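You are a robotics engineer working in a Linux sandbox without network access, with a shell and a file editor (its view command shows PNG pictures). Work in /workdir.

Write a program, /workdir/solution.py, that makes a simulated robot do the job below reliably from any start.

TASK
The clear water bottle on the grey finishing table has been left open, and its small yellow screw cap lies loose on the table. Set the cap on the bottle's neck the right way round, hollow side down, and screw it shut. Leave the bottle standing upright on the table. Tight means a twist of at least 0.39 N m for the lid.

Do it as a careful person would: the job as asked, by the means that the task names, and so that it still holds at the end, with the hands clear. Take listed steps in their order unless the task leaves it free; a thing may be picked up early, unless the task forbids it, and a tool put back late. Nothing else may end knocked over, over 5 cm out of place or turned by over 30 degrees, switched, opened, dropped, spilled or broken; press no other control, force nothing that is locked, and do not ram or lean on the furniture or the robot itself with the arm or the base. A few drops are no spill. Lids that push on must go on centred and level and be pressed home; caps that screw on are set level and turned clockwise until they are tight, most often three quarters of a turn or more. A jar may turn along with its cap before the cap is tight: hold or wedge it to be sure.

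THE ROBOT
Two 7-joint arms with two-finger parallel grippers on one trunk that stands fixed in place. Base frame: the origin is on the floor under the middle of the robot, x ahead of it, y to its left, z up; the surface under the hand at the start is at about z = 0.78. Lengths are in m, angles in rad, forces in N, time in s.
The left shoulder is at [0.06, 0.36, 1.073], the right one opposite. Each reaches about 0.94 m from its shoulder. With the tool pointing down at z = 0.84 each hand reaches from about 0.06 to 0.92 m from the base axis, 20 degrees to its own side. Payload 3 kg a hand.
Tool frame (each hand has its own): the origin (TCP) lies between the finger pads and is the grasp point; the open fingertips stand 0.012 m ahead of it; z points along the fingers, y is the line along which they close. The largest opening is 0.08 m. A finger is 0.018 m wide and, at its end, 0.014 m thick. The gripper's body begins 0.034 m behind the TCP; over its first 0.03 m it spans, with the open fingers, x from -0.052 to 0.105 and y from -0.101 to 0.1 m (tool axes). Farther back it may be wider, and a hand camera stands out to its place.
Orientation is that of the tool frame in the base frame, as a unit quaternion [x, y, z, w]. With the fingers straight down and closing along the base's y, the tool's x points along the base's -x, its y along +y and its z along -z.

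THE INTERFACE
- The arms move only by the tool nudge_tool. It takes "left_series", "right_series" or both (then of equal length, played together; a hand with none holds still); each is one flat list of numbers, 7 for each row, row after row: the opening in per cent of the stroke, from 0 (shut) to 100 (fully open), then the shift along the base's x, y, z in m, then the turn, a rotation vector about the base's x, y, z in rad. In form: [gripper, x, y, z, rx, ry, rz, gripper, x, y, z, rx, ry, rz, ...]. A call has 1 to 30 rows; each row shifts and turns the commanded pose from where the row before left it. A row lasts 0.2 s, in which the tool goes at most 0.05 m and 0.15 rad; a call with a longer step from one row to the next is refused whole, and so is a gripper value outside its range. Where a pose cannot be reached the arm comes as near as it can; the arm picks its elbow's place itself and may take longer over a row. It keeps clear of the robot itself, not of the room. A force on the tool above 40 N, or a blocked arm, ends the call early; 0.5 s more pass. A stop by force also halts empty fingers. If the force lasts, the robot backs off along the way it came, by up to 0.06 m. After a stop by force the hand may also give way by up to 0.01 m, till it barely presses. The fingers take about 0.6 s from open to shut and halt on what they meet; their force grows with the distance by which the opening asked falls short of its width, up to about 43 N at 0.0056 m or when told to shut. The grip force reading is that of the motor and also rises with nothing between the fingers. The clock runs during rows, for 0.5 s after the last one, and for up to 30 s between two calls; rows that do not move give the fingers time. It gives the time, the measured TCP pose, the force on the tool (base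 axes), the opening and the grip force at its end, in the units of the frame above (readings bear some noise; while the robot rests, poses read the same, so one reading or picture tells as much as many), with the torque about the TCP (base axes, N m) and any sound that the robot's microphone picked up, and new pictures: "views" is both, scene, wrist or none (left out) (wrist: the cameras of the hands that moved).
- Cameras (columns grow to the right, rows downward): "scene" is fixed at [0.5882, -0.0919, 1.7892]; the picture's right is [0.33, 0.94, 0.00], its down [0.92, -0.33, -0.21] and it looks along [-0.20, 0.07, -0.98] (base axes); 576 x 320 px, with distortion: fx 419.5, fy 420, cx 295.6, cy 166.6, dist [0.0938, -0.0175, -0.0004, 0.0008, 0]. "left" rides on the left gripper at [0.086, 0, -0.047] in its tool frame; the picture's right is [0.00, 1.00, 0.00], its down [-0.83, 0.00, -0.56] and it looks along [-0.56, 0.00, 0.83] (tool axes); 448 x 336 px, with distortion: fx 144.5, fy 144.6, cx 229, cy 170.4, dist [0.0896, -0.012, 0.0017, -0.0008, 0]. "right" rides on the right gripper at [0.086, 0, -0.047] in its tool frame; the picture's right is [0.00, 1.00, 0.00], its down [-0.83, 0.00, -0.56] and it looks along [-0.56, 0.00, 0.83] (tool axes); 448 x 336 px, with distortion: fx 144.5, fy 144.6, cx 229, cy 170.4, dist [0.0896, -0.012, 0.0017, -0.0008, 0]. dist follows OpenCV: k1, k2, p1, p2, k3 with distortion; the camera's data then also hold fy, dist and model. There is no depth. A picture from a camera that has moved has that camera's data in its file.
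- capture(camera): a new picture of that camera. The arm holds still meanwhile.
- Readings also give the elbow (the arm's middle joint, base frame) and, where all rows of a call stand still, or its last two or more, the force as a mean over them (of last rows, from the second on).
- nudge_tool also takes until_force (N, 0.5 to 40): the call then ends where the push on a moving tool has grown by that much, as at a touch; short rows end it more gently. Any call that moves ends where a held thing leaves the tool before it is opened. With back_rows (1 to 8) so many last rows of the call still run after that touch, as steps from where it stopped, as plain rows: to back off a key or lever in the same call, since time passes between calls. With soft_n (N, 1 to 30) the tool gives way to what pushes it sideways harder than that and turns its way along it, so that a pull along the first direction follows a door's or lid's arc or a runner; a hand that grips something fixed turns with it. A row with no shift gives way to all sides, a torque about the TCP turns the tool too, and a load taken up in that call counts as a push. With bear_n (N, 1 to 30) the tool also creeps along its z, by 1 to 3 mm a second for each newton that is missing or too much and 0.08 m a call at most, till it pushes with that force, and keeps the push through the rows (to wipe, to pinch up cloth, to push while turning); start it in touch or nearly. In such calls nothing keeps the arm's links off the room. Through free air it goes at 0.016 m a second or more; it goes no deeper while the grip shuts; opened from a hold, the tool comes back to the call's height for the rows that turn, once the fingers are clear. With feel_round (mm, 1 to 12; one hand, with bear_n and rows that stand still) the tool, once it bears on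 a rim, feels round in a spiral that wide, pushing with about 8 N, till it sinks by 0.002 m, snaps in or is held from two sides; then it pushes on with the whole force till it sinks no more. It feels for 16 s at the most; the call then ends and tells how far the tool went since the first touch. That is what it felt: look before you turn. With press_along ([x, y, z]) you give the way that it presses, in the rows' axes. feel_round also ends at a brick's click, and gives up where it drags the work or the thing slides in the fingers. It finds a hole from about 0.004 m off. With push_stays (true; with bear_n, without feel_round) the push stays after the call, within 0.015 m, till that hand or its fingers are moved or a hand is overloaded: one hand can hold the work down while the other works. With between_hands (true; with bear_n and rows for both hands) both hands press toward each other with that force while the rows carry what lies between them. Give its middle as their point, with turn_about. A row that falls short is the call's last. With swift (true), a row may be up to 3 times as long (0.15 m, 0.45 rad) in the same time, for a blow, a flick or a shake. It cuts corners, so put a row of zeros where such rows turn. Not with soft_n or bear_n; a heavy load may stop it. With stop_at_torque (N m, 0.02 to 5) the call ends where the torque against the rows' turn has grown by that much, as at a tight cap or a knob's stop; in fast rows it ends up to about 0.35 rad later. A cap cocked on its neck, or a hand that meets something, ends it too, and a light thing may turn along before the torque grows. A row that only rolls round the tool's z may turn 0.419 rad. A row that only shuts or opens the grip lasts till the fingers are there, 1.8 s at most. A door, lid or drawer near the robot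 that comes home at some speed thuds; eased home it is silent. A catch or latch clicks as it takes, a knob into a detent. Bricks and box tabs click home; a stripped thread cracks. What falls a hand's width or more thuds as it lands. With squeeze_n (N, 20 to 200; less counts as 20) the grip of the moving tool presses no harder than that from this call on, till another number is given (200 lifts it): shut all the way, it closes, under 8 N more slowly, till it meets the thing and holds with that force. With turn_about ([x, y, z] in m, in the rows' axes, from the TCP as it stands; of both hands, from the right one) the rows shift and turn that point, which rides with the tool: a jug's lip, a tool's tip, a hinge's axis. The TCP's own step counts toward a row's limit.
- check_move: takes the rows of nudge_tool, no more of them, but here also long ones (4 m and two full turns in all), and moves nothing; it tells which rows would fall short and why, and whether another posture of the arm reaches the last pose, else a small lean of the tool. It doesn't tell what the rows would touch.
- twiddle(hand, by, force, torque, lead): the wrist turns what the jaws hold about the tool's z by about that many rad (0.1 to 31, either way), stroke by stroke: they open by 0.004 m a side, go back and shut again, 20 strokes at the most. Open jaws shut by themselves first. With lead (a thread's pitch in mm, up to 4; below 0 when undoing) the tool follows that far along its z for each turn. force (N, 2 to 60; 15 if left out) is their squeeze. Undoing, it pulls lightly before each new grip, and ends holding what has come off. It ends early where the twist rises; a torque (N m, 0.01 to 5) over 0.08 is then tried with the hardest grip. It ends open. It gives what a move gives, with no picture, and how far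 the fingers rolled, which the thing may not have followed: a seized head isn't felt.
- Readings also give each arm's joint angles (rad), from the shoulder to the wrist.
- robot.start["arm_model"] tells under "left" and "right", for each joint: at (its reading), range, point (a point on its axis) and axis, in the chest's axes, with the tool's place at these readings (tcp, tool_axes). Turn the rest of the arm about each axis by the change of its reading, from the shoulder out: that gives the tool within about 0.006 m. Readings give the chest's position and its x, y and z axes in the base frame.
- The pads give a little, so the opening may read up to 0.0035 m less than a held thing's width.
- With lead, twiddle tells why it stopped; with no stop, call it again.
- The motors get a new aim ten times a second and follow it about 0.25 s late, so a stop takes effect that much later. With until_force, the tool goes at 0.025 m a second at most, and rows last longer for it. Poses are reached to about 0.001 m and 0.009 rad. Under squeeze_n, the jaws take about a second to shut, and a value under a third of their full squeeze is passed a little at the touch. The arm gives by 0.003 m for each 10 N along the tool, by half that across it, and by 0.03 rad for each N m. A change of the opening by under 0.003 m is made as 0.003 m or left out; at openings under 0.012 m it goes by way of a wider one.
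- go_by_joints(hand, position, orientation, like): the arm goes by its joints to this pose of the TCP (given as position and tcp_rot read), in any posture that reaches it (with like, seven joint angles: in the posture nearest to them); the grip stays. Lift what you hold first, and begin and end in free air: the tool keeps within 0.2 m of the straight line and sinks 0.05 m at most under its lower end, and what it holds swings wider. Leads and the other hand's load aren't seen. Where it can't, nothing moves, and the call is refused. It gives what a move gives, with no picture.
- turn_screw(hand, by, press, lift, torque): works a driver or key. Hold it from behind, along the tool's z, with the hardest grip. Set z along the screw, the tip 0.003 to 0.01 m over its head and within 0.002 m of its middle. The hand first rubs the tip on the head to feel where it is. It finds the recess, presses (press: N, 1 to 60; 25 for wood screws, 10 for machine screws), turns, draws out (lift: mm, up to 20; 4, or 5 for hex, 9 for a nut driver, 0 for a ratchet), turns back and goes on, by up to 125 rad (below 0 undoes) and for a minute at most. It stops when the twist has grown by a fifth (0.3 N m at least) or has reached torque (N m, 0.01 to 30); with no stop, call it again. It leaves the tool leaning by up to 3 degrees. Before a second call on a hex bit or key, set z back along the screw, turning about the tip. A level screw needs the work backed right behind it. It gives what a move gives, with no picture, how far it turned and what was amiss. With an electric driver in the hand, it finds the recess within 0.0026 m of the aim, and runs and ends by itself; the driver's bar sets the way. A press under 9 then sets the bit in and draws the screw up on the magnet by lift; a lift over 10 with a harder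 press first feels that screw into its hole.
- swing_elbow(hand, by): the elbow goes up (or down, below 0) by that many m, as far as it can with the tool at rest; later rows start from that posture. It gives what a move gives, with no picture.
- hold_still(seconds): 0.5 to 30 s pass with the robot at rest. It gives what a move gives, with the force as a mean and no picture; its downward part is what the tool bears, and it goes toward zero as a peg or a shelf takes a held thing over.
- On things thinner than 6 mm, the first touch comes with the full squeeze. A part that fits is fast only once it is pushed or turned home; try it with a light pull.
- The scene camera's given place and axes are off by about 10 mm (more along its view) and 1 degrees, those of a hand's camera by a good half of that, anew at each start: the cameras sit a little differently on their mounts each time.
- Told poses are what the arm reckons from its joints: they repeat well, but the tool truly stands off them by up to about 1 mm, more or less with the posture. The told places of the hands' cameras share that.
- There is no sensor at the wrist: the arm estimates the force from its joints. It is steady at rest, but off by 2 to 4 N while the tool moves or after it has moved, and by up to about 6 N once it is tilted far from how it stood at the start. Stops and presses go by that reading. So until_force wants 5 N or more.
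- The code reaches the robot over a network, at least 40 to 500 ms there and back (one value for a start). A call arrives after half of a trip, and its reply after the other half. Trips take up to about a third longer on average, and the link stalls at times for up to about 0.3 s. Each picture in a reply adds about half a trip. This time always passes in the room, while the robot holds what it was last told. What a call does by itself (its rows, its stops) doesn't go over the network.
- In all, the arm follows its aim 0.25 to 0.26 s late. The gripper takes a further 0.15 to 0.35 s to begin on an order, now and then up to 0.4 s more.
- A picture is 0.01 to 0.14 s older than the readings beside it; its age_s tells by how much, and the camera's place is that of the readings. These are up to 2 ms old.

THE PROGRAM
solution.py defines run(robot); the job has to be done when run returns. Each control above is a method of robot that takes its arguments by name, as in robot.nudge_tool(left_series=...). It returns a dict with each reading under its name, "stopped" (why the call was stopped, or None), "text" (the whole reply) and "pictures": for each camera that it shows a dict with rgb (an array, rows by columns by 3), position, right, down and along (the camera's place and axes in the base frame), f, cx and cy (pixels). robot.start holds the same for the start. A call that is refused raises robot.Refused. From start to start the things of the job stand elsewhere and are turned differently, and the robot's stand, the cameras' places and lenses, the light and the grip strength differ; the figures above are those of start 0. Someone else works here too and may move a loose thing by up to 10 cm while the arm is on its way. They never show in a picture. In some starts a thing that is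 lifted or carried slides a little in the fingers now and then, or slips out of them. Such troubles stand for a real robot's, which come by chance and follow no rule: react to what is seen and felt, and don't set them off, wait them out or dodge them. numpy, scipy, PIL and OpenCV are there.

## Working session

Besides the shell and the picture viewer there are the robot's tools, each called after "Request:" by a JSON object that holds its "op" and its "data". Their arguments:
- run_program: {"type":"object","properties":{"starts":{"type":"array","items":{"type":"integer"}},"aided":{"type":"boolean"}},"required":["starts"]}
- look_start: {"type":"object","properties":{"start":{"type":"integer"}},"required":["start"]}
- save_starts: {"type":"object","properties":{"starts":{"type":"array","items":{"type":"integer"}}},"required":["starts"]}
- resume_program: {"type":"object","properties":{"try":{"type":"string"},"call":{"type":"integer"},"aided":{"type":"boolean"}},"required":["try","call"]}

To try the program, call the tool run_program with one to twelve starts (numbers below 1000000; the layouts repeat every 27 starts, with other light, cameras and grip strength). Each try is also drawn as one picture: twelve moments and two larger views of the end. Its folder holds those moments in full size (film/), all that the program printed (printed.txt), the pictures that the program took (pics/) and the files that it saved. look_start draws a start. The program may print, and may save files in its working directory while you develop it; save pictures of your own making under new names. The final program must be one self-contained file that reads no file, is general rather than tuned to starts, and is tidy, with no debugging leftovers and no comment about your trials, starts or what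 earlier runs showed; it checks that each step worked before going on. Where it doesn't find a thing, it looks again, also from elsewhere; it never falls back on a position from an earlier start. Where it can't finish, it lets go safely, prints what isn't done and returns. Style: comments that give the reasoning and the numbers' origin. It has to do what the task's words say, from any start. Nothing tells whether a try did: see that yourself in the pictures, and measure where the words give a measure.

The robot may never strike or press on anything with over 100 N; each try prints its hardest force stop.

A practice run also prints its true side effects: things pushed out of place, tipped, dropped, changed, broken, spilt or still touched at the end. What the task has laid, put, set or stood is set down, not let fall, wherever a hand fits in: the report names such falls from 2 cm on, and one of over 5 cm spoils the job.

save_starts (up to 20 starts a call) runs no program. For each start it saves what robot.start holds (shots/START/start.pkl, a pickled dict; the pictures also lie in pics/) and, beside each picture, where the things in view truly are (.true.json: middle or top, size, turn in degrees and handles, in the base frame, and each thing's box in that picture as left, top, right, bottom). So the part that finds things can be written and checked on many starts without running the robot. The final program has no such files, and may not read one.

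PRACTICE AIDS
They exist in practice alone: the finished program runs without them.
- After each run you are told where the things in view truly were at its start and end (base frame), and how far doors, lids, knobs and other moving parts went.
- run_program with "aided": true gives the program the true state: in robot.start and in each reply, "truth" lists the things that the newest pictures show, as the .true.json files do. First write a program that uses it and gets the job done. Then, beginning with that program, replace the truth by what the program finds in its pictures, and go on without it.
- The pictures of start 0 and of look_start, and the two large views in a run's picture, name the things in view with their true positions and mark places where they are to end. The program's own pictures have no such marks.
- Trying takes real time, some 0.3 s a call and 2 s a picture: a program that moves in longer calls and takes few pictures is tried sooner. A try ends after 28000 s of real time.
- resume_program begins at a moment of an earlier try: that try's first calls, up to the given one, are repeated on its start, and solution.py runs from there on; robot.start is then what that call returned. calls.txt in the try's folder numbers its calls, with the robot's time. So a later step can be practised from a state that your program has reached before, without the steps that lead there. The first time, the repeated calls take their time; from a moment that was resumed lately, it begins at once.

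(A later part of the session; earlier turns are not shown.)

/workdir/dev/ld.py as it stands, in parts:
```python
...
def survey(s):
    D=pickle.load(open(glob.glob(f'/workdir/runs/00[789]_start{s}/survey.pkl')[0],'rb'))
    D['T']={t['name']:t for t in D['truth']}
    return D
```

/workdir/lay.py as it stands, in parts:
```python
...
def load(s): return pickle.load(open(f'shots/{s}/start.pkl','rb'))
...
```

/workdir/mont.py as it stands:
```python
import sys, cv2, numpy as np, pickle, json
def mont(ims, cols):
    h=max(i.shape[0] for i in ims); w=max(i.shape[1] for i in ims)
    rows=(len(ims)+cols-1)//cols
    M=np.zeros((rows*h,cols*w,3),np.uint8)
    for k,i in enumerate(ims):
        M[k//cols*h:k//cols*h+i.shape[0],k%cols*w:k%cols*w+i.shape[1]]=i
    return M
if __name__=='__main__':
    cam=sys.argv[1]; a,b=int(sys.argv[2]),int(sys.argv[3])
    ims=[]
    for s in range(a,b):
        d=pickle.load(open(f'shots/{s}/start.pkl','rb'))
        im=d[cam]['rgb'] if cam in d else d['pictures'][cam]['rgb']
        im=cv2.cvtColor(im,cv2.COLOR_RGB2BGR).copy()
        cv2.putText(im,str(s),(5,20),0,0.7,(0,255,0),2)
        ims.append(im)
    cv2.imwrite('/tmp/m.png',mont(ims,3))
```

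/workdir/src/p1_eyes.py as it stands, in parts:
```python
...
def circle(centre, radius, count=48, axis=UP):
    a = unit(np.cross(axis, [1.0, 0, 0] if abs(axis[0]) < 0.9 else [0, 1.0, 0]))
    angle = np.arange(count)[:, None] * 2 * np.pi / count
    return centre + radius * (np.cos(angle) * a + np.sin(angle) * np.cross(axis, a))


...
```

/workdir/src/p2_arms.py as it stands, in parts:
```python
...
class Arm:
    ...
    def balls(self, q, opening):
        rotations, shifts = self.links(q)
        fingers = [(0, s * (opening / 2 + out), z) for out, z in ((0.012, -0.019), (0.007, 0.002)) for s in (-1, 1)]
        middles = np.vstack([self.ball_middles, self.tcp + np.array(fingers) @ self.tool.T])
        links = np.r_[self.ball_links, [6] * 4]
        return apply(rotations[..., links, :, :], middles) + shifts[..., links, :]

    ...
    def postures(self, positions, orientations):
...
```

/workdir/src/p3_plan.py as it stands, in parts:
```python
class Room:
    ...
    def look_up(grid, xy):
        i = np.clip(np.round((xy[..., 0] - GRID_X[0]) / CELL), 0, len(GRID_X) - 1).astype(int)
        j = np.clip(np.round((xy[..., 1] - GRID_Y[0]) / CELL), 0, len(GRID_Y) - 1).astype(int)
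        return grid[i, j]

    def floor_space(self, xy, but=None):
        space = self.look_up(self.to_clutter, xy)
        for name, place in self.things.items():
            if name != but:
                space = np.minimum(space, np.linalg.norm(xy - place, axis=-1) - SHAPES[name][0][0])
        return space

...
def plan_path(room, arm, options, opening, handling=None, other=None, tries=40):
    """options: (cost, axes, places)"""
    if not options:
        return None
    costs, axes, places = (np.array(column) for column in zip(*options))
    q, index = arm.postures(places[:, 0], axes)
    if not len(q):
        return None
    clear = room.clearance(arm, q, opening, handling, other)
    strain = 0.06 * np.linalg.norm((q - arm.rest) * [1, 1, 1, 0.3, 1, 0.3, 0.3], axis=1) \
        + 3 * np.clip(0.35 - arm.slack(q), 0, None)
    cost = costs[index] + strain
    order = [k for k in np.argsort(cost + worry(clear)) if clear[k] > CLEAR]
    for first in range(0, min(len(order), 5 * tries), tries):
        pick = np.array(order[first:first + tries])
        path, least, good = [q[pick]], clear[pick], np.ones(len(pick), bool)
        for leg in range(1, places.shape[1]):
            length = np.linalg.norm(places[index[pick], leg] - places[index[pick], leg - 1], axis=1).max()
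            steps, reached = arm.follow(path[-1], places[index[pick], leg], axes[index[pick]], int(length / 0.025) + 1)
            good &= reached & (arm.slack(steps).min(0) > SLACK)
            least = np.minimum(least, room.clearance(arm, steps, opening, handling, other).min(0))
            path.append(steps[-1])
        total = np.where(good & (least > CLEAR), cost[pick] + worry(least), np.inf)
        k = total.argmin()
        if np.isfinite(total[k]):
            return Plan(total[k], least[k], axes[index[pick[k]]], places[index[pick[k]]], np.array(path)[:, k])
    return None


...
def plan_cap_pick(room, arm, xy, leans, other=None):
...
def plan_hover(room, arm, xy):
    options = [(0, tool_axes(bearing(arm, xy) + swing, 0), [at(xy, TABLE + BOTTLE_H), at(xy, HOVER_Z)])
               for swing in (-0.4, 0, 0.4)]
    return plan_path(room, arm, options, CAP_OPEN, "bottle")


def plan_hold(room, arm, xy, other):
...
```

```bash
cd /workdir && cat dev/base.py dev/ld.py dev/t5.py dev/t6.py; cat layouts.json | head -c 2500
```

```text
import numpy as np, cv2
from scipy.spatial.transform import Rotation as Rot
np.set_printoptions(precision=4,suppress=True,linewidth=160)
def tool(yaw,pitch,flip=False):
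    """pitch 0 = down, 90deg = level; yaw = heading"""
    R=Rot.from_euler('z',yaw).as_matrix()@Rot.from_euler('y',-pitch).as_matrix()@np.diag([-1.,1,-1])
    return R@np.diag([-1.,-1,1]) if flip else R
class B:
    def __init__(s,robot):
        s.r=robot; s.last=robot.start
        s.grip={h:100 if robot.start[h+'_width']>0.078 else 0 for h in('left','right')}
    def pose(s,h): return np.array(s.last[h+'_position']),Rot.from_quat(s.last[h+'_tcp_rot']).as_matrix()
    def call(s,name,show=True,**k):
        r=getattr(s.r,name)(**k)
        if 'left_position' in r: s.last=r
        return r
    def rep(s,h,tag=''):
        r=s.last; print(tag,'t',r['time'],h,r[h+'_position'],r[h+'_tcp_rot'],'F',r[h+'_force'],'T',r[h+'_wrist_torque'],'w',r[h+'_width'],r[h+'_grasp_force'],'q',r[h+'_joint angles'],'stop',r['stopped'])
    def extra(s):
        t=s.last['text'].split('\n'); print('   |',[l for l in t if not l.startswith(('left_','right_','chest','time'))])
    def move(s,h,p=None,R=None,g=None,step=0.04,rstep=0.13,tail=0,**k):
        p0,R0=s.pose(h); p=p0 if p is None else np.array(p,float); R=R0 if R is None else R
        if g is not None: s.grip[h]=g
        d=p-p0; rv=Rot.from_matrix(R@R0.T).as_rotvec()
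        n=max(1,int(np.ceil(max(np.linalg.norm(d)/step,np.linalg.norm(rv)/rstep))))
        rows=[[s.grip[h],*(d/n),*(rv/n)]]*n+[[s.grip[h],0,0,0,0,0,0]]*tail
        while rows:
            r=s.call('nudge_tool',**{h+'_series':[float(x) for row in rows[:30] for x in row]},**k); rows=rows[30:]
            if r['stopped']: break
        return r
    def pic(s,c): return s.r.capture(camera=c)['pictures'][c]
import glob,pickle,numpy as np,sys,os
sys.path.insert(0,'/workdir')
from mont import mont
src=''.join(open(f).read() for f in sorted(glob.glob('/workdir/src/p*.py')))
exec(compile(src,'sol','exec'),globals())
np.set_printoptions(precision=3,suppress=True,linewidth=200)
def survey(s):
    D=pickle.load(open(glob.glob(f'/workdir/runs/00[789]_start{s}/survey.pkl')[0],'rb'))
    D['T']={t['name']:t for t in D['truth']}
    return D
from ld import *
import time
out={}
ims=[]
for s in range(54,81):
    D=survey(s); V=[View(p['cam'],p) for p in D['views']]; T=D['T']
    caps=pooled(sum([spot_caps(v) for v in V],[]))
    th=dict(bottle=np.array(T['water bottle']['centre'][:2]),flask=np.array(T['drink flask']['centre'][:2]),cap=np.array(T['lid']['centre'][:2]) if 'lid' in T else caps[0][0])
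    bare,table=bare_table([v for v in V if v.camera!='scene'],th)
    out[s%27]=dict(th=th,bare=bare,table=table,start=D['reads'][0])
    im=np.dstack([bare*140+table*60]*3).astype(np.uint8)
    px=lambda p:(int((p[1]-GRID_Y[0])/CELL),int((p[0]-GRID_X[0])/CELL))
    for n,c in (('bottle',(255,0,0)),('flask',(255,0,255)),('cap',(0,200,255))): cv2.circle(im,px(th[n]),int(SHAPES[n][0][0]/CELL),c,3)
    cv2.putText(im,str(s%27),(5,50),0,2,(0,255,0),3)
    ims.append(cv2.resize(im,None,fx=.36,fy=.36,interpolation=cv2.INTER_AREA))
    print(s%27,[round(c[1],2) for c in caps[:3]],end='; ')
cv2.imwrite('/tmp/m.png',mont(ims,6))
pickle.dump(out,open('rooms.pkl','wb'))
from ld import *
import time
RM=pickle.load(open('rooms.pkl','rb'))
def f(p): 
    if p is None: return '   -        '
    z=p.axes[:,2]; return '%4.0fmm l%2.0f c%.1f'%(p.clearance*1e3,np.degrees(np.arccos(np.clip(-z[2],-1,1))),p.cost)
for s,d in RM.items():
    room=Room(d['bare'],d['table'],d['th']); A={h:Arm(h,d['start']) for h in HANDS}; th=d['th']; t0=time.time()
    line='%2d '%s
    for h in HANDS:
        line+=f'|{h[0]} v '+f(plan_cap_pick(room,A[h],th['cap'],[0]))+' t '+f(plan_cap_pick(room,A[h],th['cap'],np.radians([-15,15,25,35,45])))
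    for c,hh in (HANDS,HANDS[::-1]):
        hv=plan_hover(room,A[c],th['bottle'])
        oth=None if hv is None else (A[c].balls(hv.postures[0],CAP_OPEN),A[c].radii)
        line+=f' |cap{c[0]} '+('ok' if hv else '--')+' hold '+f(plan_hold(room,A[hh],th['bottle'],oth))
    print(line,'%.1fs'%(time.time()-t0))
{"0": {"b": [0.592, -0.098], "f": [0.317, -0.127], "c": [0.4433589053428579, 0.036427995291245074]}, "1": {"b": [0.683, -0.132], "f": [0.605, -0.058], "c": [0.7256094402744624, 0.1447157380357605]}, "2": {"b": [0.706, -0.144], "f": [0.559, 0.011], "c": [0.8215013629887575, 0.05842155675893676]}, "3": {"b": [0.674, -0.098], "f": [0.553, 0.122], "c": [0.7280288165842485, 0.18793814576846296]}, "4": {"b": [0.741, 0.046], "f": [0.503, -0.071], "c": [0.43529729727615035, 0.16097423224055935]}, "5": {"b": [0.573, 0.003], "f": [0.422, -0.055], "c": [0.4585076424316518, 0.11369562935230229]}, "6": {"b": [0.864, 0.055], "f": [0.542, 0.326], "c": [0.6793146007055604, 0.5091277018631717]}, "7": {"b": [0.633, -0.305], "f": [0.683, 0.042], "c": [0.8457178112109823, -0.045338218355894695]}, "8": {"b": [0.582, 0.002], "f": [0.668, 0.146], "c": [0.8380419169367387, 0.09275386555299296]}, "9": {"b": [0.707, -0.202], "f": [0.688, 0.044], "c": [0.8498491635872594, 0.06564816356044201]}, "10": {"b": [0.673, -0.13], "f": [0.597, 0.095], "c": [0.7827220426326937, 0.12592136076057883]}, "11": {"b": [0.839, -0.155], "f": [0.468, -0.202], "c": [0.4344339857627394, 0.06771553655807575]}, "12": {"b": [0.855, -0.043], "f": [0.639, 0.233], "c": [0.8016182095630986, 0.3100749480429329]}, "13": {"b": [0.69, 0.187], "f": [0.475, 0.456], "c": [0.5764546714389807, 0.5777905926866961]}, "14": {"b": [0.761, -0.095], "f": [0.559, 0.133], "c": [0.7124075563732006, 0.2020227552901119]}, "15": {"b": [0.787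, -0.191], "f": [0.614, -0.257], "c": [0.4824208736707791, -0.1031967638893456]}, "16": {"b": [0.601, -0.101], "f": [0.664, 0.127], "c": [0.8025070740150213, -0.03445738857907488]}, "17": {"b": [0.819, -0.171], "f": [0.713, 0.012], "c": [0.7157834793034423, 0.2311058136168956]}, "18": {"b": [0.763, 0.017], "f": [0.334, -0.054], "c": [0.4400005361260459, 0.11235849110295892]}, "19": {"b": [0.605, -0.158], "f": [NaN, NaN], "c": [0.4356104670616938, 0.0842586306697886]}, "20": {"b": [0.425, 0.01], "f": [0.309, -0.064], "c": [0.41693384280384693, 0.10638057597747799]}, "21": {"b": [0.763, -0.091], "f": [0.354, -0.09], "c": [0.42401820472956736, 0.06379697463407219]}, "22": {"b": [0.728, -0.167], "f": [0.637, -0.012], "c": [0.8615494697965815, 0.04371100646043305]}, "23": {"b": [0.777, -0.125], "f": [0.443, -0.205], "c": [0.46545613972724276, -0.032073557807702435]}, "24": {"b": [0.718, -0.093], "f": [0.658, 0.185], "c": [0.8291661379467513, 0.08545185525609213]}, "25": {"b": [0.567, -0.288], "f": [
```

```bash
cd /workdir/dev && python t5.py
```

```text
0 [1.83, 0.16]; 1 [2.29, 0.28]; 2 [1.37, 0.41, 0.25]; 3 [1.77, 0.23, 0.1]; 4 [2.02, 0.11]; 5 [1.39]; 6 [1.05, 0.15, 0.14]; 7 [1.95]; 8 [0.73, 0.72]; 9 [2.0, 0.19, 0.13]; 10 [1.71, 0.19, 0.18]; 11 [1.36, 0.2]; 12 [2.38]; 13 [0.92, 0.14, 0.12]; 14 [2.14, 0.34]; 15 [2.52, 0.39, 0.24]; 16 [0.94, 0.25, 0.14]; 17 [1.87, 0.25, 0.15]; 18 [2.05, 0.18, 0.15]; 19 [1.6, 0.34, 0.11]; 20 [0.95, 0.11]; 21 [1.76, 0.14]; 22 [2.23, 0.17]; 23 [1.72, 0.34]; 24 [1.77, 0.14, 0.13]; 25 [2.29]; 26 [1.56, 0.42, 0.2]; 
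```

View /tmp/m.png

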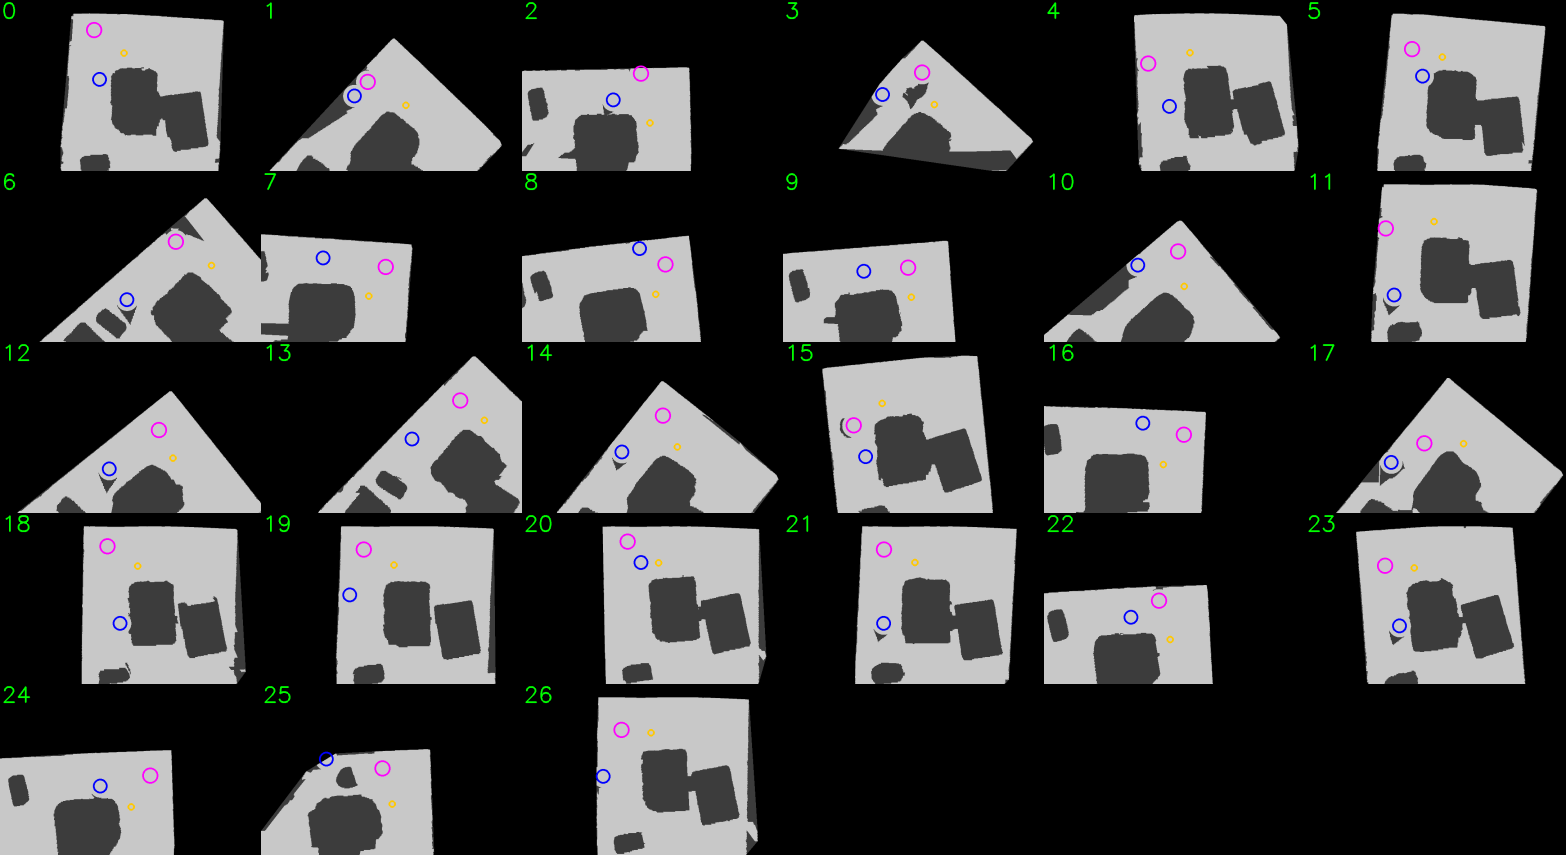

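```bash
cd /workdir && ls runs/004_start0 runs/004_start0/pics | head -80; cat runs/004_start0/calls.txt | cut -c1-220; cat dev/e3.py
```

```text
runs/004_start0:
calls.txt
film
film.png
pics
printed.txt
solution.py

runs/004_start0/pics:
000_left.json
000_left.png
000_right.json
000_right.png
000_scene.json
000_scene.png
006_left.json
006_left.png
008_left.json
008_left.png
010_left.json
010_left.png
018_right.json
018_right.png
020_right.json
020_right.png
023_left.json
023_left.png
026_left.json
026_left.png
028_left.json
028_left.png
031_left.json
031_left.png
034_left.json
034_left.png
037_left.json
037_left.png
039_left.json
039_left.png
043_right.json
043_right.png
1 1.7 s nudge_tool
2 4.0 s nudge_tool
3 5.1 s nudge_tool
4 5.9 s nudge_tool
5 5.9 s capture
6 8.5 s nudge_tool
7 8.6 s capture
8 9.7 s nudge_tool
9 9.8 s capture
10 11.8 s nudge_tool
11 15.3 s nudge_tool
12 17.1 s nudge_tool
13 17.9 s nudge_tool
14 20.1 s nudge_tool
15 20.1 s capture
16 21.9 s nudge_tool
17 21.9 s capture
18 23.7 s nudge_tool
19 23.8 s capture
20 25.2 s nudge_tool
21 25.9 s nudge_tool
22 26.0 s capture
23 28.4 s nudge_tool
24 28.5 s capture
25 45.7 s nudge_tool
26 45.7 s capture
27 83.9 s twiddle
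28 83.9 s capture
29 122.8 s twiddle
30 122.8 s capture
31 125.5 s nudge_tool
32 125.5 s capture
33 127.1 s nudge_tool
34 129.3 s nudge_tool
35 129.3 s capture
def tr(r): return [(t['name'],t['centre'],t['yaw'],t['tilt']) for t in r.get('truth',[]) if t['name'] in('lid','water bottle')]
def run(robot):
    b=B(robot); b.grip={'left':0,'right':0}
    def show(tag):
        r=b.last; p,R=b.pose('left'); yaw=np.degrees(np.arctan2(-R[1,0],-R[0,0]))
        print(tag,'yaw %.1f'%yaw,'z',p[2],'q7',r['left_joint angles'][6],'F',r['left_force'],'T',r['left_wrist_torque'][2],'TR',r['right_wrist_torque'][2],'w',r['left_width'],r['left_grasp_force'],r['right_grasp_force'],r['stopped'],[l for l in r['text'].split('\n') if 'sound' in l or 'hear' in l],[(x[1][2],x[2]) for x in tr(r)])
    b.call('nudge_tool',left_series=[0,0,0,0,0,0,0]*3,squeeze_n=200); show('sq')
    def turn(a,n,**k):
        b.call('nudge_tool',left_series=[0,0,0,-0.003*a/6.283,0,0,-a]*n,views='wrist',**k)
    for i in range(3):
        turn(0.2,5); show('t')
    # regrip
    b.call('nudge_tool',left_series=[60,0,0,0,0,0,0]*3+[60,0,0,0,0,0,0.3]*10+[0,0,0,0,0,0,0]*2,views='wrist'); show('re')
    turn(0.2,5); show('t')
    for i in range(22):
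        turn(0.035,2); show('s')
```

View /workdir/start0/pics/000_scene.png

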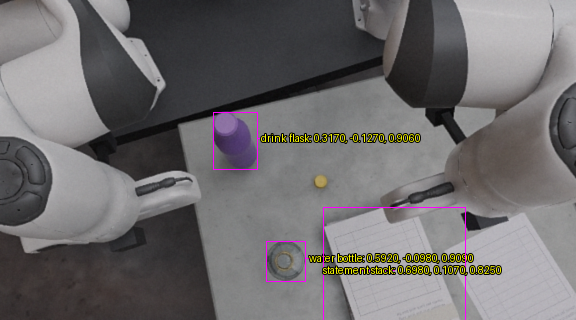

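```bash
cd /workdir/dev && cat > t7.py <<'E'
from ld import *
for s in range(54,81):
    D=survey(s); T=D['T']
    if s==54:
        for t in D['truth']: print(t)
    print(s%27,[(n,t.get('centre'),t.get('top'),t.get('size'),t.get('yaw')) for n,t in T.items() if n not in('water bottle','drink flask','lid')])
E
python t7.py; python t6.py
```

```text
{'name': 'water bottle', 'centre': [0.592, -0.098, 0.909], 'size': [0.075, 0.075, 0.258], 'yaw': 159.0, 'tilt': 0, 'foot_top_z': [0.78, 1.038]}
{'name': 'drink flask', 'centre': [0.317, -0.127, 0.906], 'size': [0.076, 0.076, 0.252], 'yaw': -94.0, 'tilt': 0, 'foot_top_z': [0.78, 1.032]}
{'name': 'statement stack', 'centre': [0.698, 0.107, 0.825], 'size': [0.21, 0.297, 0.03], 'yaw': -90.0, 'tilt': 0, 'foot_top_z': [0.81, 0.84]}
{'name': 'statement stack', 'centre': [0.698, 0.107, 0.795], 'size': [0.21, 0.297, 0.03], 'yaw': -94.0, 'tilt': 0, 'foot_top_z': [0.78, 0.81]}
0 [('statement stack', [0.698, 0.107, 0.795], None, [0.21, 0.297, 0.03], -94.0)]
1 []
2 []
3 []
4 [('statement stack', [0.687, 0.262, 0.795], None, [0.21, 0.297, 0.03], -87.0)]
5 [('statement stack', [0.724, 0.176, 0.795], None, [0.21, 0.297, 0.03], -96.0)]
6 []
7 []
8 []
9 []
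10 []
11 [('statement stack', [0.692, 0.144, 0.795], None, [0.21, 0.297, 0.03], -94.0)]
12 []
13 []
14 []
15 [('statement stack', [0.73, 0.016, 0.825], None, [0.21, 0.297, 0.03], -80.0)]
16 []
17 []
18 [('statement stack', [0.696, 0.2, 0.795], None, [0.21, 0.297, 0.03], -91.0)]
19 [('statement stack', [0.692, 0.168, 0.795], None, [0.21, 0.297, 0.03], -92.0)]
20 [('statement stack', [0.675, 0.201, 0.795], None, [0.21, 0.297, 0.03], -89.0)]
21 [('statement stack', [0.681, 0.153, 0.795], None, [0.21, 0.297, 0.03], -93.0)]
22 []
23 [('statement stack', [0.701, 0.077, 0.795], None, [0.21, 0.297, 0.03], -85.0)]
24 []
25 []
26 [('statement stack', [0.671, 0.16, 0.795], None, [0.21, 0.297, 0.03], -91.0)]
 0 |l v   49mm l 0 c0.0 t   40mm l15 c0.4|r v   49mm l 0 c0.1 t   40mm l15 c0.5 |capl ok hold   20mm l90 c2.3 |capr ok hold   26mm l90 c1.6 0.7s
 1 |l v   41mm l 0 c0.2 t   40mm l15 c0.4|r v    -         t   43mm l25 c0.8 |capl -- hold   26mm l90 c1.6 |capr ok hold    -         0.3s
 2 |l v    -         t   40mm l15 c0.5|r v    -         t    -         |capl -- hold   50mm l90 c0.2 |capr ok hold    -         0.2s
 3 |l v    -         t   30mm l35 c1.7|r v    -         t    -         |capl ok hold    -         |capr ok hold    -         0.5s
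 4 |l v   54mm l 0 c0.1 t   41mm l15 c0.4|r v   54mm l 0 c0.1 t   41mm l15 c0.4 |capl ok hold    -         |capr -- hold   26mm l90 c1.6 0.6s
 5 |l v   31mm l 0 c0.8 t   37mm l15 c0.5|r v   32mm l 0 c0.9 t   37mm l15 c0.6 |capl ok hold    -         |capr ok hold    -         0.6s
 6 |l v   51mm l 0 c0.1 t   43mm l15 c0.4|r v    -         t    -         |capl -- hold   31mm l90 c1.2 |capr -- hold   54mm l90 c0.2 0.3s
 7 |l v    -         t    -        |r v    -         t    -         |capl -- hold   65mm l90 c0.1 |capr ok hold    -         0.2s
 8 |l v    -         t    -        |r v    -         t    -         |capl ok hold    -         |capr ok hold    -         0.5s
 9 |l v    -         t    -        |r v    -         t    -         |capl -- hold   65mm l90 c0.1 |capr ok hold    -         0.2s
10 |l v    -         t   35mm l35 c1.3|r v    -         t    -         |capl -- hold   42mm l90 c0.3 |capr ok hold    -         0.3s
11 |l v   53mm l 0 c0.0 t   41mm l15 c0.4|r v   52mm l 0 c0.1 t   41mm l15 c0.4 |capl -- hold   25mm l90 c1.5 |capr -- hold   35mm l90 c1.2 0.6s
12 |l v    -         t   46mm l35 c0.9|r v    -         t    -         |capl -- hold   31mm l90 c1.2 |capr -- hold   46mm l90 c0.6 0.2s
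13 |l v    -         t   50mm l25 c0.5|r v    -         t    -         |capl ok hold    -         |capr -- hold   59mm l90 c0.1 0.4s
14 |l v   24mm l 0 c2.0 t   40mm l15 c0.6|r v    -         t    -         |capl -- hold   27mm l90 c1.6 |capr ok hold    -         0.3s
15 |l v   48mm l 0 c0.0 t   40mm l15 c0.4|r v   48mm l 0 c0.1 t   40mm l15 c0.4 |capl -- hold   30mm l90 c1.0 |capr ok hold    -         0.5s
16 |l v    -         t    -        |r v    -         t    -         |capl ok hold    -         |capr ok hold    -         0.4s
17 |l v   40mm l 0 c0.3 t   40mm l15 c0.4|r v    -         t   35mm l45 c2.0 |capl -- hold   29mm l90 c1.5 |capr -- hold    -         0.3s
18 |l v   52mm l 0 c0.1 t   40mm l15 c0.4|r v   50mm l 0 c0.2 t   40mm l15 c0.5 |capl -- hold   64mm l90 c0.1 |capr -- hold   44mm l90 c0.4 0.6s
19 |l v   55mm l 0 c0.0 t   44mm l15 c0.3|r v   54mm l 0 c0.2 t   40mm l15 c0.5 |capl ok hold    -         |capr ok hold   34mm l90 c0.7 0.7s
20 |l v    -         t   23mm l45 c3.6|r v    -         t   23mm l45 c2.9 |capl ok hold   44mm l90 c0.2 |capr ok hold   25mm l90 c1.5 0.6s
21 |l v   49mm l 0 c0.0 t   41mm l15 c0.4|r v   50mm l 0 c0.1 t   40mm l15 c0.5 |capl -- hold   46mm l90 c0.2 |capr ok hold    -         0.7s
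22 |l v    -         t   47mm l35 c1.5|r v    -         t    -         |capl -- hold   65mm l90 c0.1 |capr ok hold    -         0.2s
23 |l v   39mm l 0 c0.3 t   42mm l25 c0.6|r v   39mm l 0 c0.4 t   42mm l25 c0.6 |capl -- hold   52mm l90 c0.2 |capr ok hold    -         0.7s
24 |l v    -         t    -        |r v    -         t    -         |capl -- hold   56mm l90 c0.1 |capr ok hold    -         0.2s
25 |l v    -         t   43mm l25 c0.6|r v    -         t    -         |capl -- hold   58mm l90 c0.1 |capr ok hold    -         0.2s
26 |l v   42mm l 0 c0.2 t   43mm l15 c0.3|r v   42mm l 0 c0.3 t   43mm l15 c0.4 |capl -- hold   42mm l90 c0.5 |capr ok hold    -         0.7s
```

```bash
cd /workdir/dev && cat > t7.py <<'E'
from ld import *
import ld
RM=pickle.load(open('rooms.pkl','rb'))
def f(p): 
    if p is None: return '   -            '
    z=p.axes[:,2]; return '%3.0fmm l%2.0f h%4.0f   '%(p.clearance*1e3,np.degrees(np.arccos(np.clip(-z[2],-1,1))),np.degrees(np.arctan2(z[1],z[0])))
leans=np.radians([-25,-15,15,25,35,45,55,65])
for cl in (0.02,0.0):
  ld.CLEAR=cl
  for s in (7,8,9,16,24,20,22):
    d=RM[s]
    room=Room(d['bare'],d['table'],d['th']); A={h:Arm(h,d['start']) for h in HANDS}; th=d['th']
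    for h in HANDS:
        line='%2d %s %.3f '%(s,h[0],np.linalg.norm(th['cap']-A[h].shoulder[:2]))
        for nm,r in (('all',room),('-f',room.but(flask=None)),('-b',room.but(bottle=None)),('-fb',room.but(flask=None,bottle=None)),('-c',Room(d['table'],d['table'],th)),('-all',Room(d['table'],d['table'],{'cap':th['cap']}))):
            line+=nm+' '+f(plan_cap_pick(r,A[h],th['cap'],leans))
        print(line)
E
python t7.py
```

```text
 7 l 0.887 all    -            -f  37mm l35 h -30   -b    -            -fb  37mm l35 h -30   -c    -            -all  47mm l35 h -30   
 7 r 0.844 all    -            -f  37mm l35 h -30   -b    -            -fb  37mm l35 h -30   -c  36mm l25 h  30   -all  58mm l25 h   0   
 8 l 0.819 all  21mm l55 h -90   -f  41mm l15 h -30   -b  21mm l55 h -90   -fb  41mm l15 h -30   -c  21mm l55 h -90   -all  62mm l15 h   0   
 8 r 0.897 all    -            -f    -            -b    -            -fb    -            -c    -            -all  35mm l45 h  30   
 9 l 0.845 all    -            -f  46mm l25 h -30   -b    -            -fb  46mm l25 h -30   -c    -            -all  58mm l25 h   0   
 9 r 0.897 all    -            -f    -            -b    -            -fb    -            -c    -            -all  35mm l45 h  30   
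16 l 0.844 all    -            -f  52mm l25 h -45   -b    -            -fb  52mm l25 h -45   -c    -            -all  58mm l25 h   0   
16 r 0.856 all    -            -f  35mm l45 h -30   -b    -            -fb  35mm l45 h -30   -c    -            -all  58mm l25 h  15   
24 l 0.822 all    -            -f  40mm l15 h -45   -b    -            -fb  40mm l15 h -45   -c  24mm l25 h  45   -all  62mm l15 h -15   
24 r 0.889 all    -            -f    -            -b    -            -fb    -            -c  23mm l45 h  15   -all  47mm l35 h  30   
20 l 0.444 all  23mm l25 h -45   -f  23mm l25 h -45   -b  40mm l15 h -30   -fb  40mm l15 h -30   -c  28mm l15 h -60   -all  62mm l15 h 180   
20 r 0.594 all  23mm l25 h -45   -f  23mm l25 h -45   -b  40mm l15 h -30   -fb  40mm l15 h  45   -c  28mm l15 h -60   -all  62mm l15 h 180   
22 l 0.851 all  47mm l35 h -75   -f  48mm l25 h -45   -b  47mm l35 h -75   -fb  48mm l25 h -45   -c  47mm l35 h -75   -all  58mm l25 h   0   
22 r 0.892 all    -            -f    -            -b    -            -fb    -            -c    -            -all  35mm l45 h  30   
 7 l 0.887 all    -            -f  37mm l35 h -30   -b    -            -fb  37mm l35 h -30   -c    -            -all  47mm l35 h -30   
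 7 r 0.844 all   3mm l15 h  45   -f  37mm l35 h -30   -b   3mm l15 h  45   -fb  37mm l35 h -30   -c  36mm l25 h  30   -all  58mm l25 h   0   
 8 l 0.819 all  21mm l55 h -90   -f  40mm l15 h -30   -b  21mm l55 h -90   -fb  40mm l15 h -30   -c  21mm l55 h -90   -all  62mm l15 h   0   
 8 r 0.897 all    -            -f    -            -b    -            -fb   1mm l55 h  15   -c    -            -all  35mm l45 h  30   
 9 l 0.845 all  18mm l45 h -75   -f  46mm l25 h -30   -b  18mm l45 h -75   -fb  46mm l25 h -30   -c  18mm l45 h -75   -all  58mm l25 h   0   
 9 r 0.897 all    -            -f    -            -b    -            -fb    -            -c    -            -all  35mm l45 h  30   
16 l 0.844 all    -            -f  52mm l25 h -45   -b   5mm l45 h   0   -fb  52mm l25 h -45   -c  12mm l45 h  30   -all  58mm l25 h   0   
16 r 0.856 all   5mm l35 h -15   -f  35mm l45 h -30   -b   2mm l25 h  45   -fb  19mm l35 h -15   -c   0mm l25 h  15   -all  58mm l25 h  15   
24 l 0.822 all   1mm l45 h   0   -f  40mm l15 h -45   -b   1mm l45 h   0   -fb  40mm l15 h -45   -c  24mm l25 h  45   -all  62mm l15 h -15   
24 r 0.889 all   2mm l45 h   0   -f   2mm l45 h   0   -b   2mm l45 h   0   -fb   2mm l45 h   0   -c  23mm l45 h  15   -all  47mm l35 h  30   
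20 l 0.444 all  23mm l25 h -45   -f  23mm l25 h -45   -b  40mm l15 h -30   -fb  40mm l15 h -30   -c  28mm l15 h -60   -all  62mm l15 h 180   
20 r 0.594 all  23mm l25 h -45   -f  23mm l25 h -45   -b  37mm l15 h 180   -fb  40mm l15 h  45   -c  28mm l15 h -60   -all  62mm l15 h 180   
22 l 0.851 all  28mm l35 h -30   -f  39mm l25 h -30   -b  28mm l35 h -30   -fb  39mm l25 h -30   -c  28mm l35 h -30   -all  58mm l25 h   0   
22 r 0.892 all    -            -f   3mm l55 h   0   -b    -            -fb   3mm l55 h   0   -c    -            -all  35mm l45 h  30   
```

```bash
cd /workdir
cd dev && cat > t8.py <<'E'
from ld import *
import time
RM=pickle.load(open('rooms.pkl','rb'))
ims=[]
for s,d in RM.items():
    t0=time.time()
    room=Room(d['bare'],d['table'],d['th']); A={h:Arm(h,d['start']) for h in HANDS}; th=d['th']
    im=np.dstack([d['bare']*140+d['table']*60]*3).astype(np.uint8)
    px=lambda p:(int((p[1]-GRID_Y[0])/CELL),int((p[0]-GRID_X[0])/CELL))
    G=np.stack(np.meshgrid(np.arange(.3,.9,.04),np.arange(-.5,.6,.04)),-1).reshape(-1,2)
    G=G[(room.floor_space(G,'bottle')>BOTTLE_R+.015)&(room.look_up(room.to_edge,G)>BOTTLE_R+.005)&(np.linalg.norm(G-th['bottle'],axis=1)<.36)]
    n=0
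    for g in G:
        r=room.but(bottle=g)
        for (c,hh),col,dx in ((HANDS,(0,160,0),-4),(HANDS[::-1],(0,0,255),4)):
            hv=plan_hover(r,A[c],g)
            if hv is None: continue
            n+=1
            ho=plan_hold(r,A[hh],g,(A[c].balls(hv.postures[0],CAP_OPEN),A[c].radii))
            if ho: p=px(g); cv2.circle(im,(p[0]+dx,p[1]),6 if ho.clearance>.04 else 4 if ho.clearance>.03 else 2,col,-1)
    for nm,c in (('bottle',(255,0,0)),('flask',(255,0,255)),('cap',(0,200,255))): cv2.circle(im,px(th[nm]),int(SHAPES[nm][0][0]/CELL),c,3)
    im=im[30:430,100:620].copy(); cv2.putText(im,str(s),(5,50),0,2,(0,255,0),3)
    ims.append(cv2.resize(im,None,fx=.6,fy=.6,interpolation=cv2.INTER_AREA))
    print(s,len(G),n,'%.1fs'%(time.time()-t0),end='; ',flush=True)
cv2.imwrite('/tmp/m.png',mont(ims,6))
E
OMP_NUM_THREADS=1 python t8.py
```

```text
0 69 97 9.5s; 1 39 55 6.3s; 2 70 78 5.2s; 3 17 18 1.7s; 4 43 52 6.0s; 5 70 103 10.5s; 6 30 21 1.6s; 7 48 52 3.6s; 8 49 58 7.2s; 9 52 54 3.2s; 10 28 33 2.8s; 11 31 40 4.2s; 12 28 20 1.6s; 13 46 38 3.0s; 14 26 31 2.9s; 15 32 32 4.1s; 16 65 75 8.2s; 17 13 15 2.2s; 18 46 53 6.6s; 19 50 68 6.9s; 20 69 127 12.4s; 21 34 52 5.4s; 22 66 61 2.8s; 23 30 34 2.4s; 24 67 78 9.3s; 25 9 10 0.3s; 26 42 42 4.4s; 
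```

View /tmp/m.png

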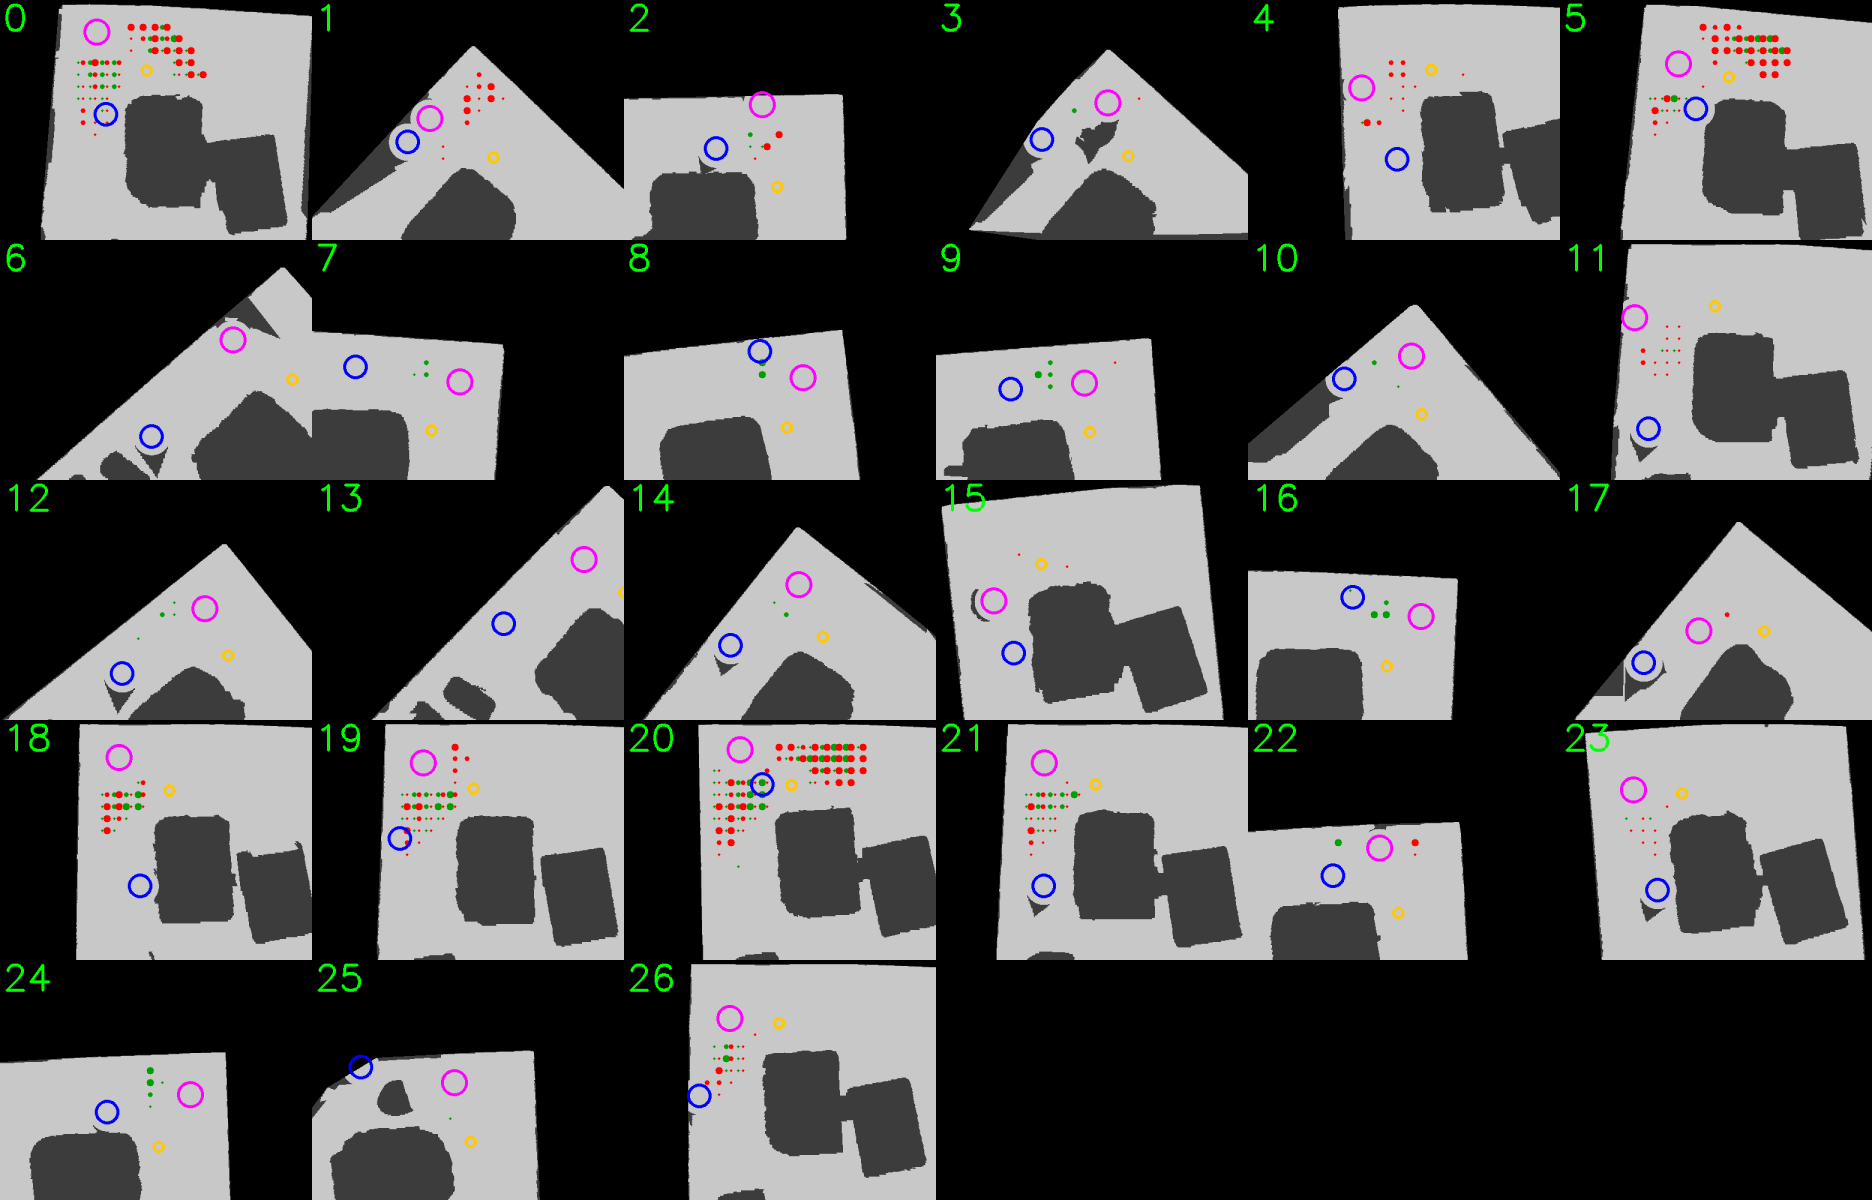

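```bash
cd /workdir/dev && sed -i 's/room.clearance(arm, steps, opening, handling, other).min(0)/room.clearance(arm, steps, opening, handling).min(0)/' ../src/p3_plan.py && sed -i 's/<.36)/<.3)/' t8.py && OMP_NUM_THREADS=1 python t8.py
```

```text
0 53 75 5.0s; 1 29 40 2.2s; 2 50 65 2.8s; 3 10 9 0.6s; 4 39 44 2.9s; 5 52 86 5.9s; 6 27 18 0.9s; 7 46 52 2.2s; 8 39 52 2.9s; 9 44 46 1.9s; 10 22 27 1.5s; 11 27 32 2.1s; 12 27 19 1.1s; 13 45 37 1.7s; 14 24 29 1.5s; 15 23 18 0.8s; 16 49 65 3.5s; 17 6 3 0.2s; 18 41 43 3.2s; 19 44 62 4.4s; 20 56 110 7.6s; 21 28 40 2.7s; 22 47 48 1.6s; 23 30 34 1.9s; 24 54 70 3.6s; 25 7 9 0.3s; 26 41 42 2.8s; 
```

View /tmp/m.png

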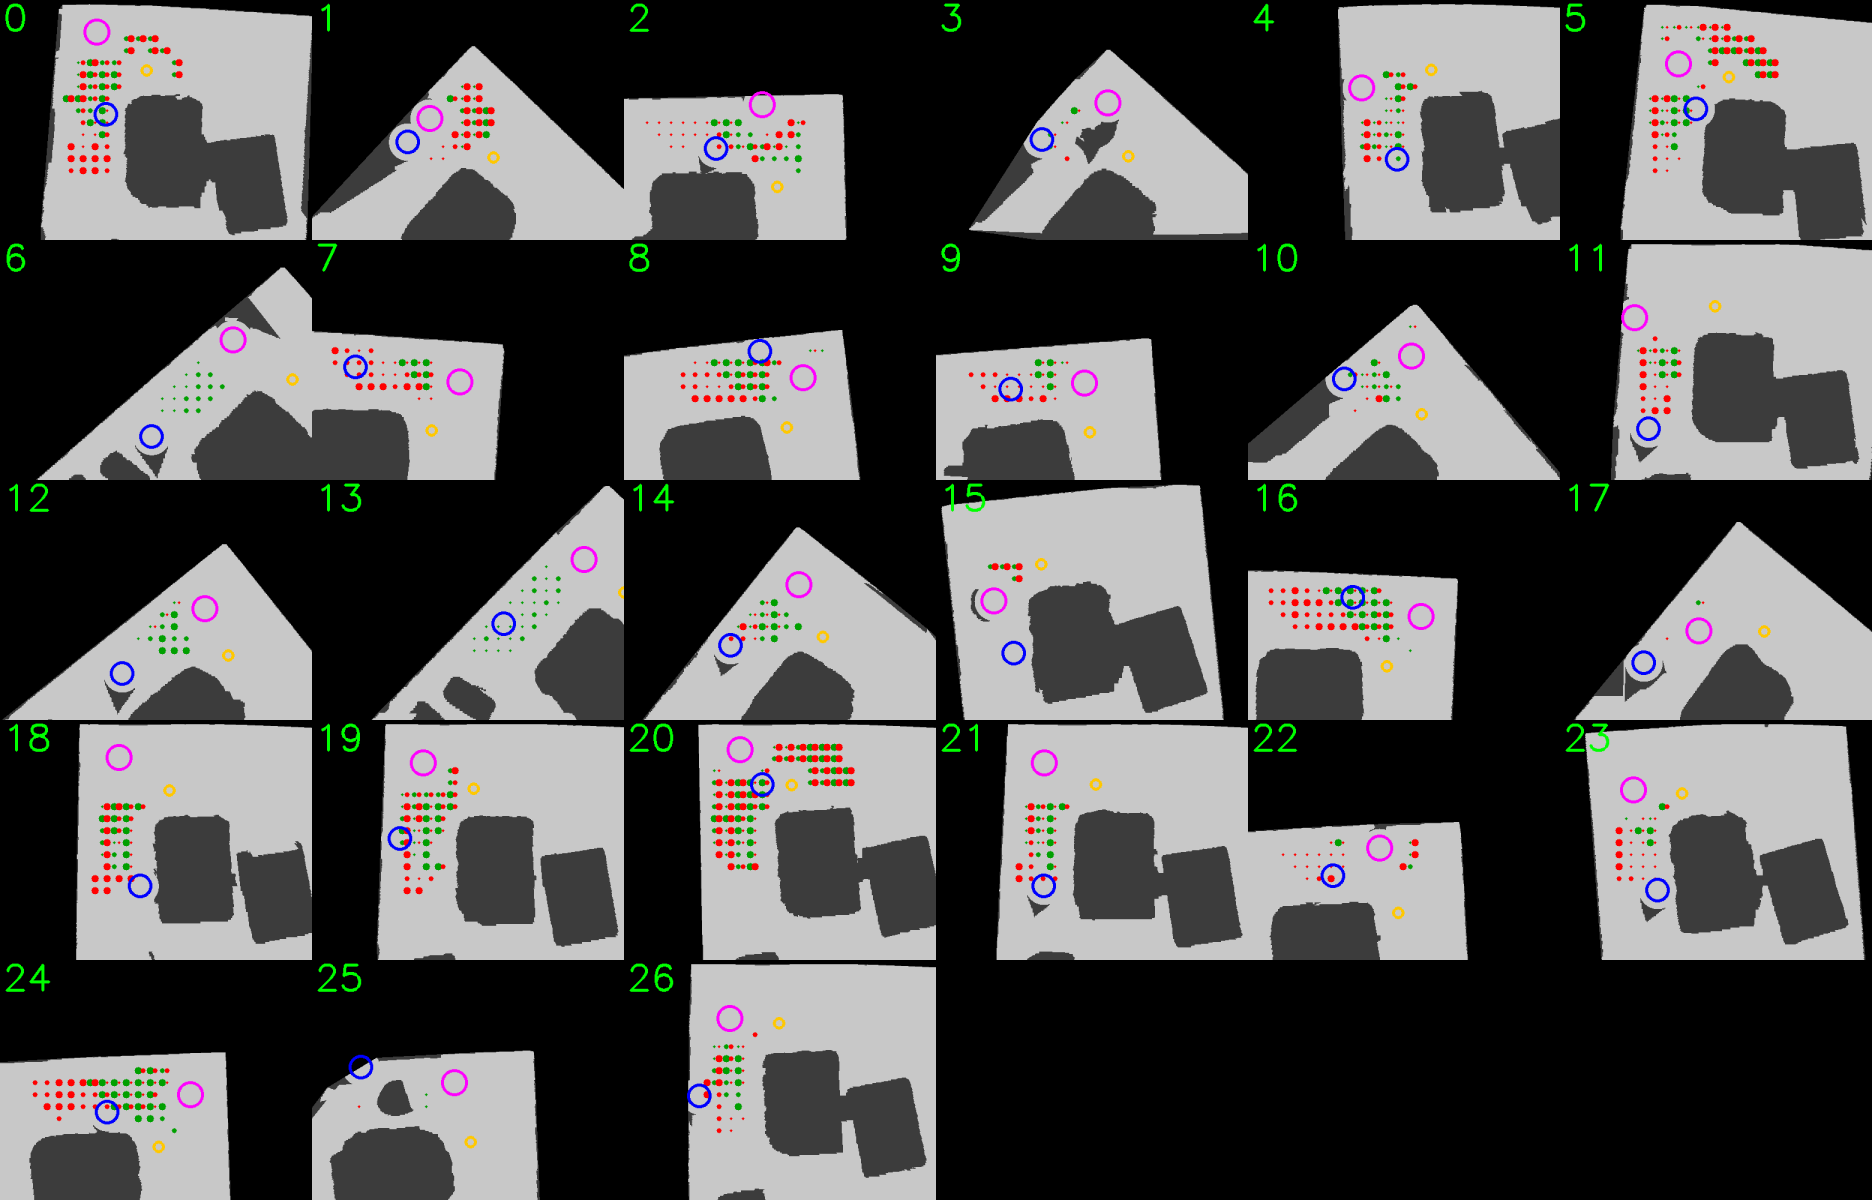

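```bash
cd /workdir/dev && cat > t9.py <<'E'
from ld import *
ims=[]
for s in map(int,sys.argv[1:]):
    D=survey(54+s)
    for p in D['views'][3:]:
        ims.append(np.ascontiguousarray(p['rgb'][...,::-1]))
cv2.imwrite('/tmp/m.png',mont(ims,4))
E
python t9.py 3 25 10 1
```

```text
(no output)
```

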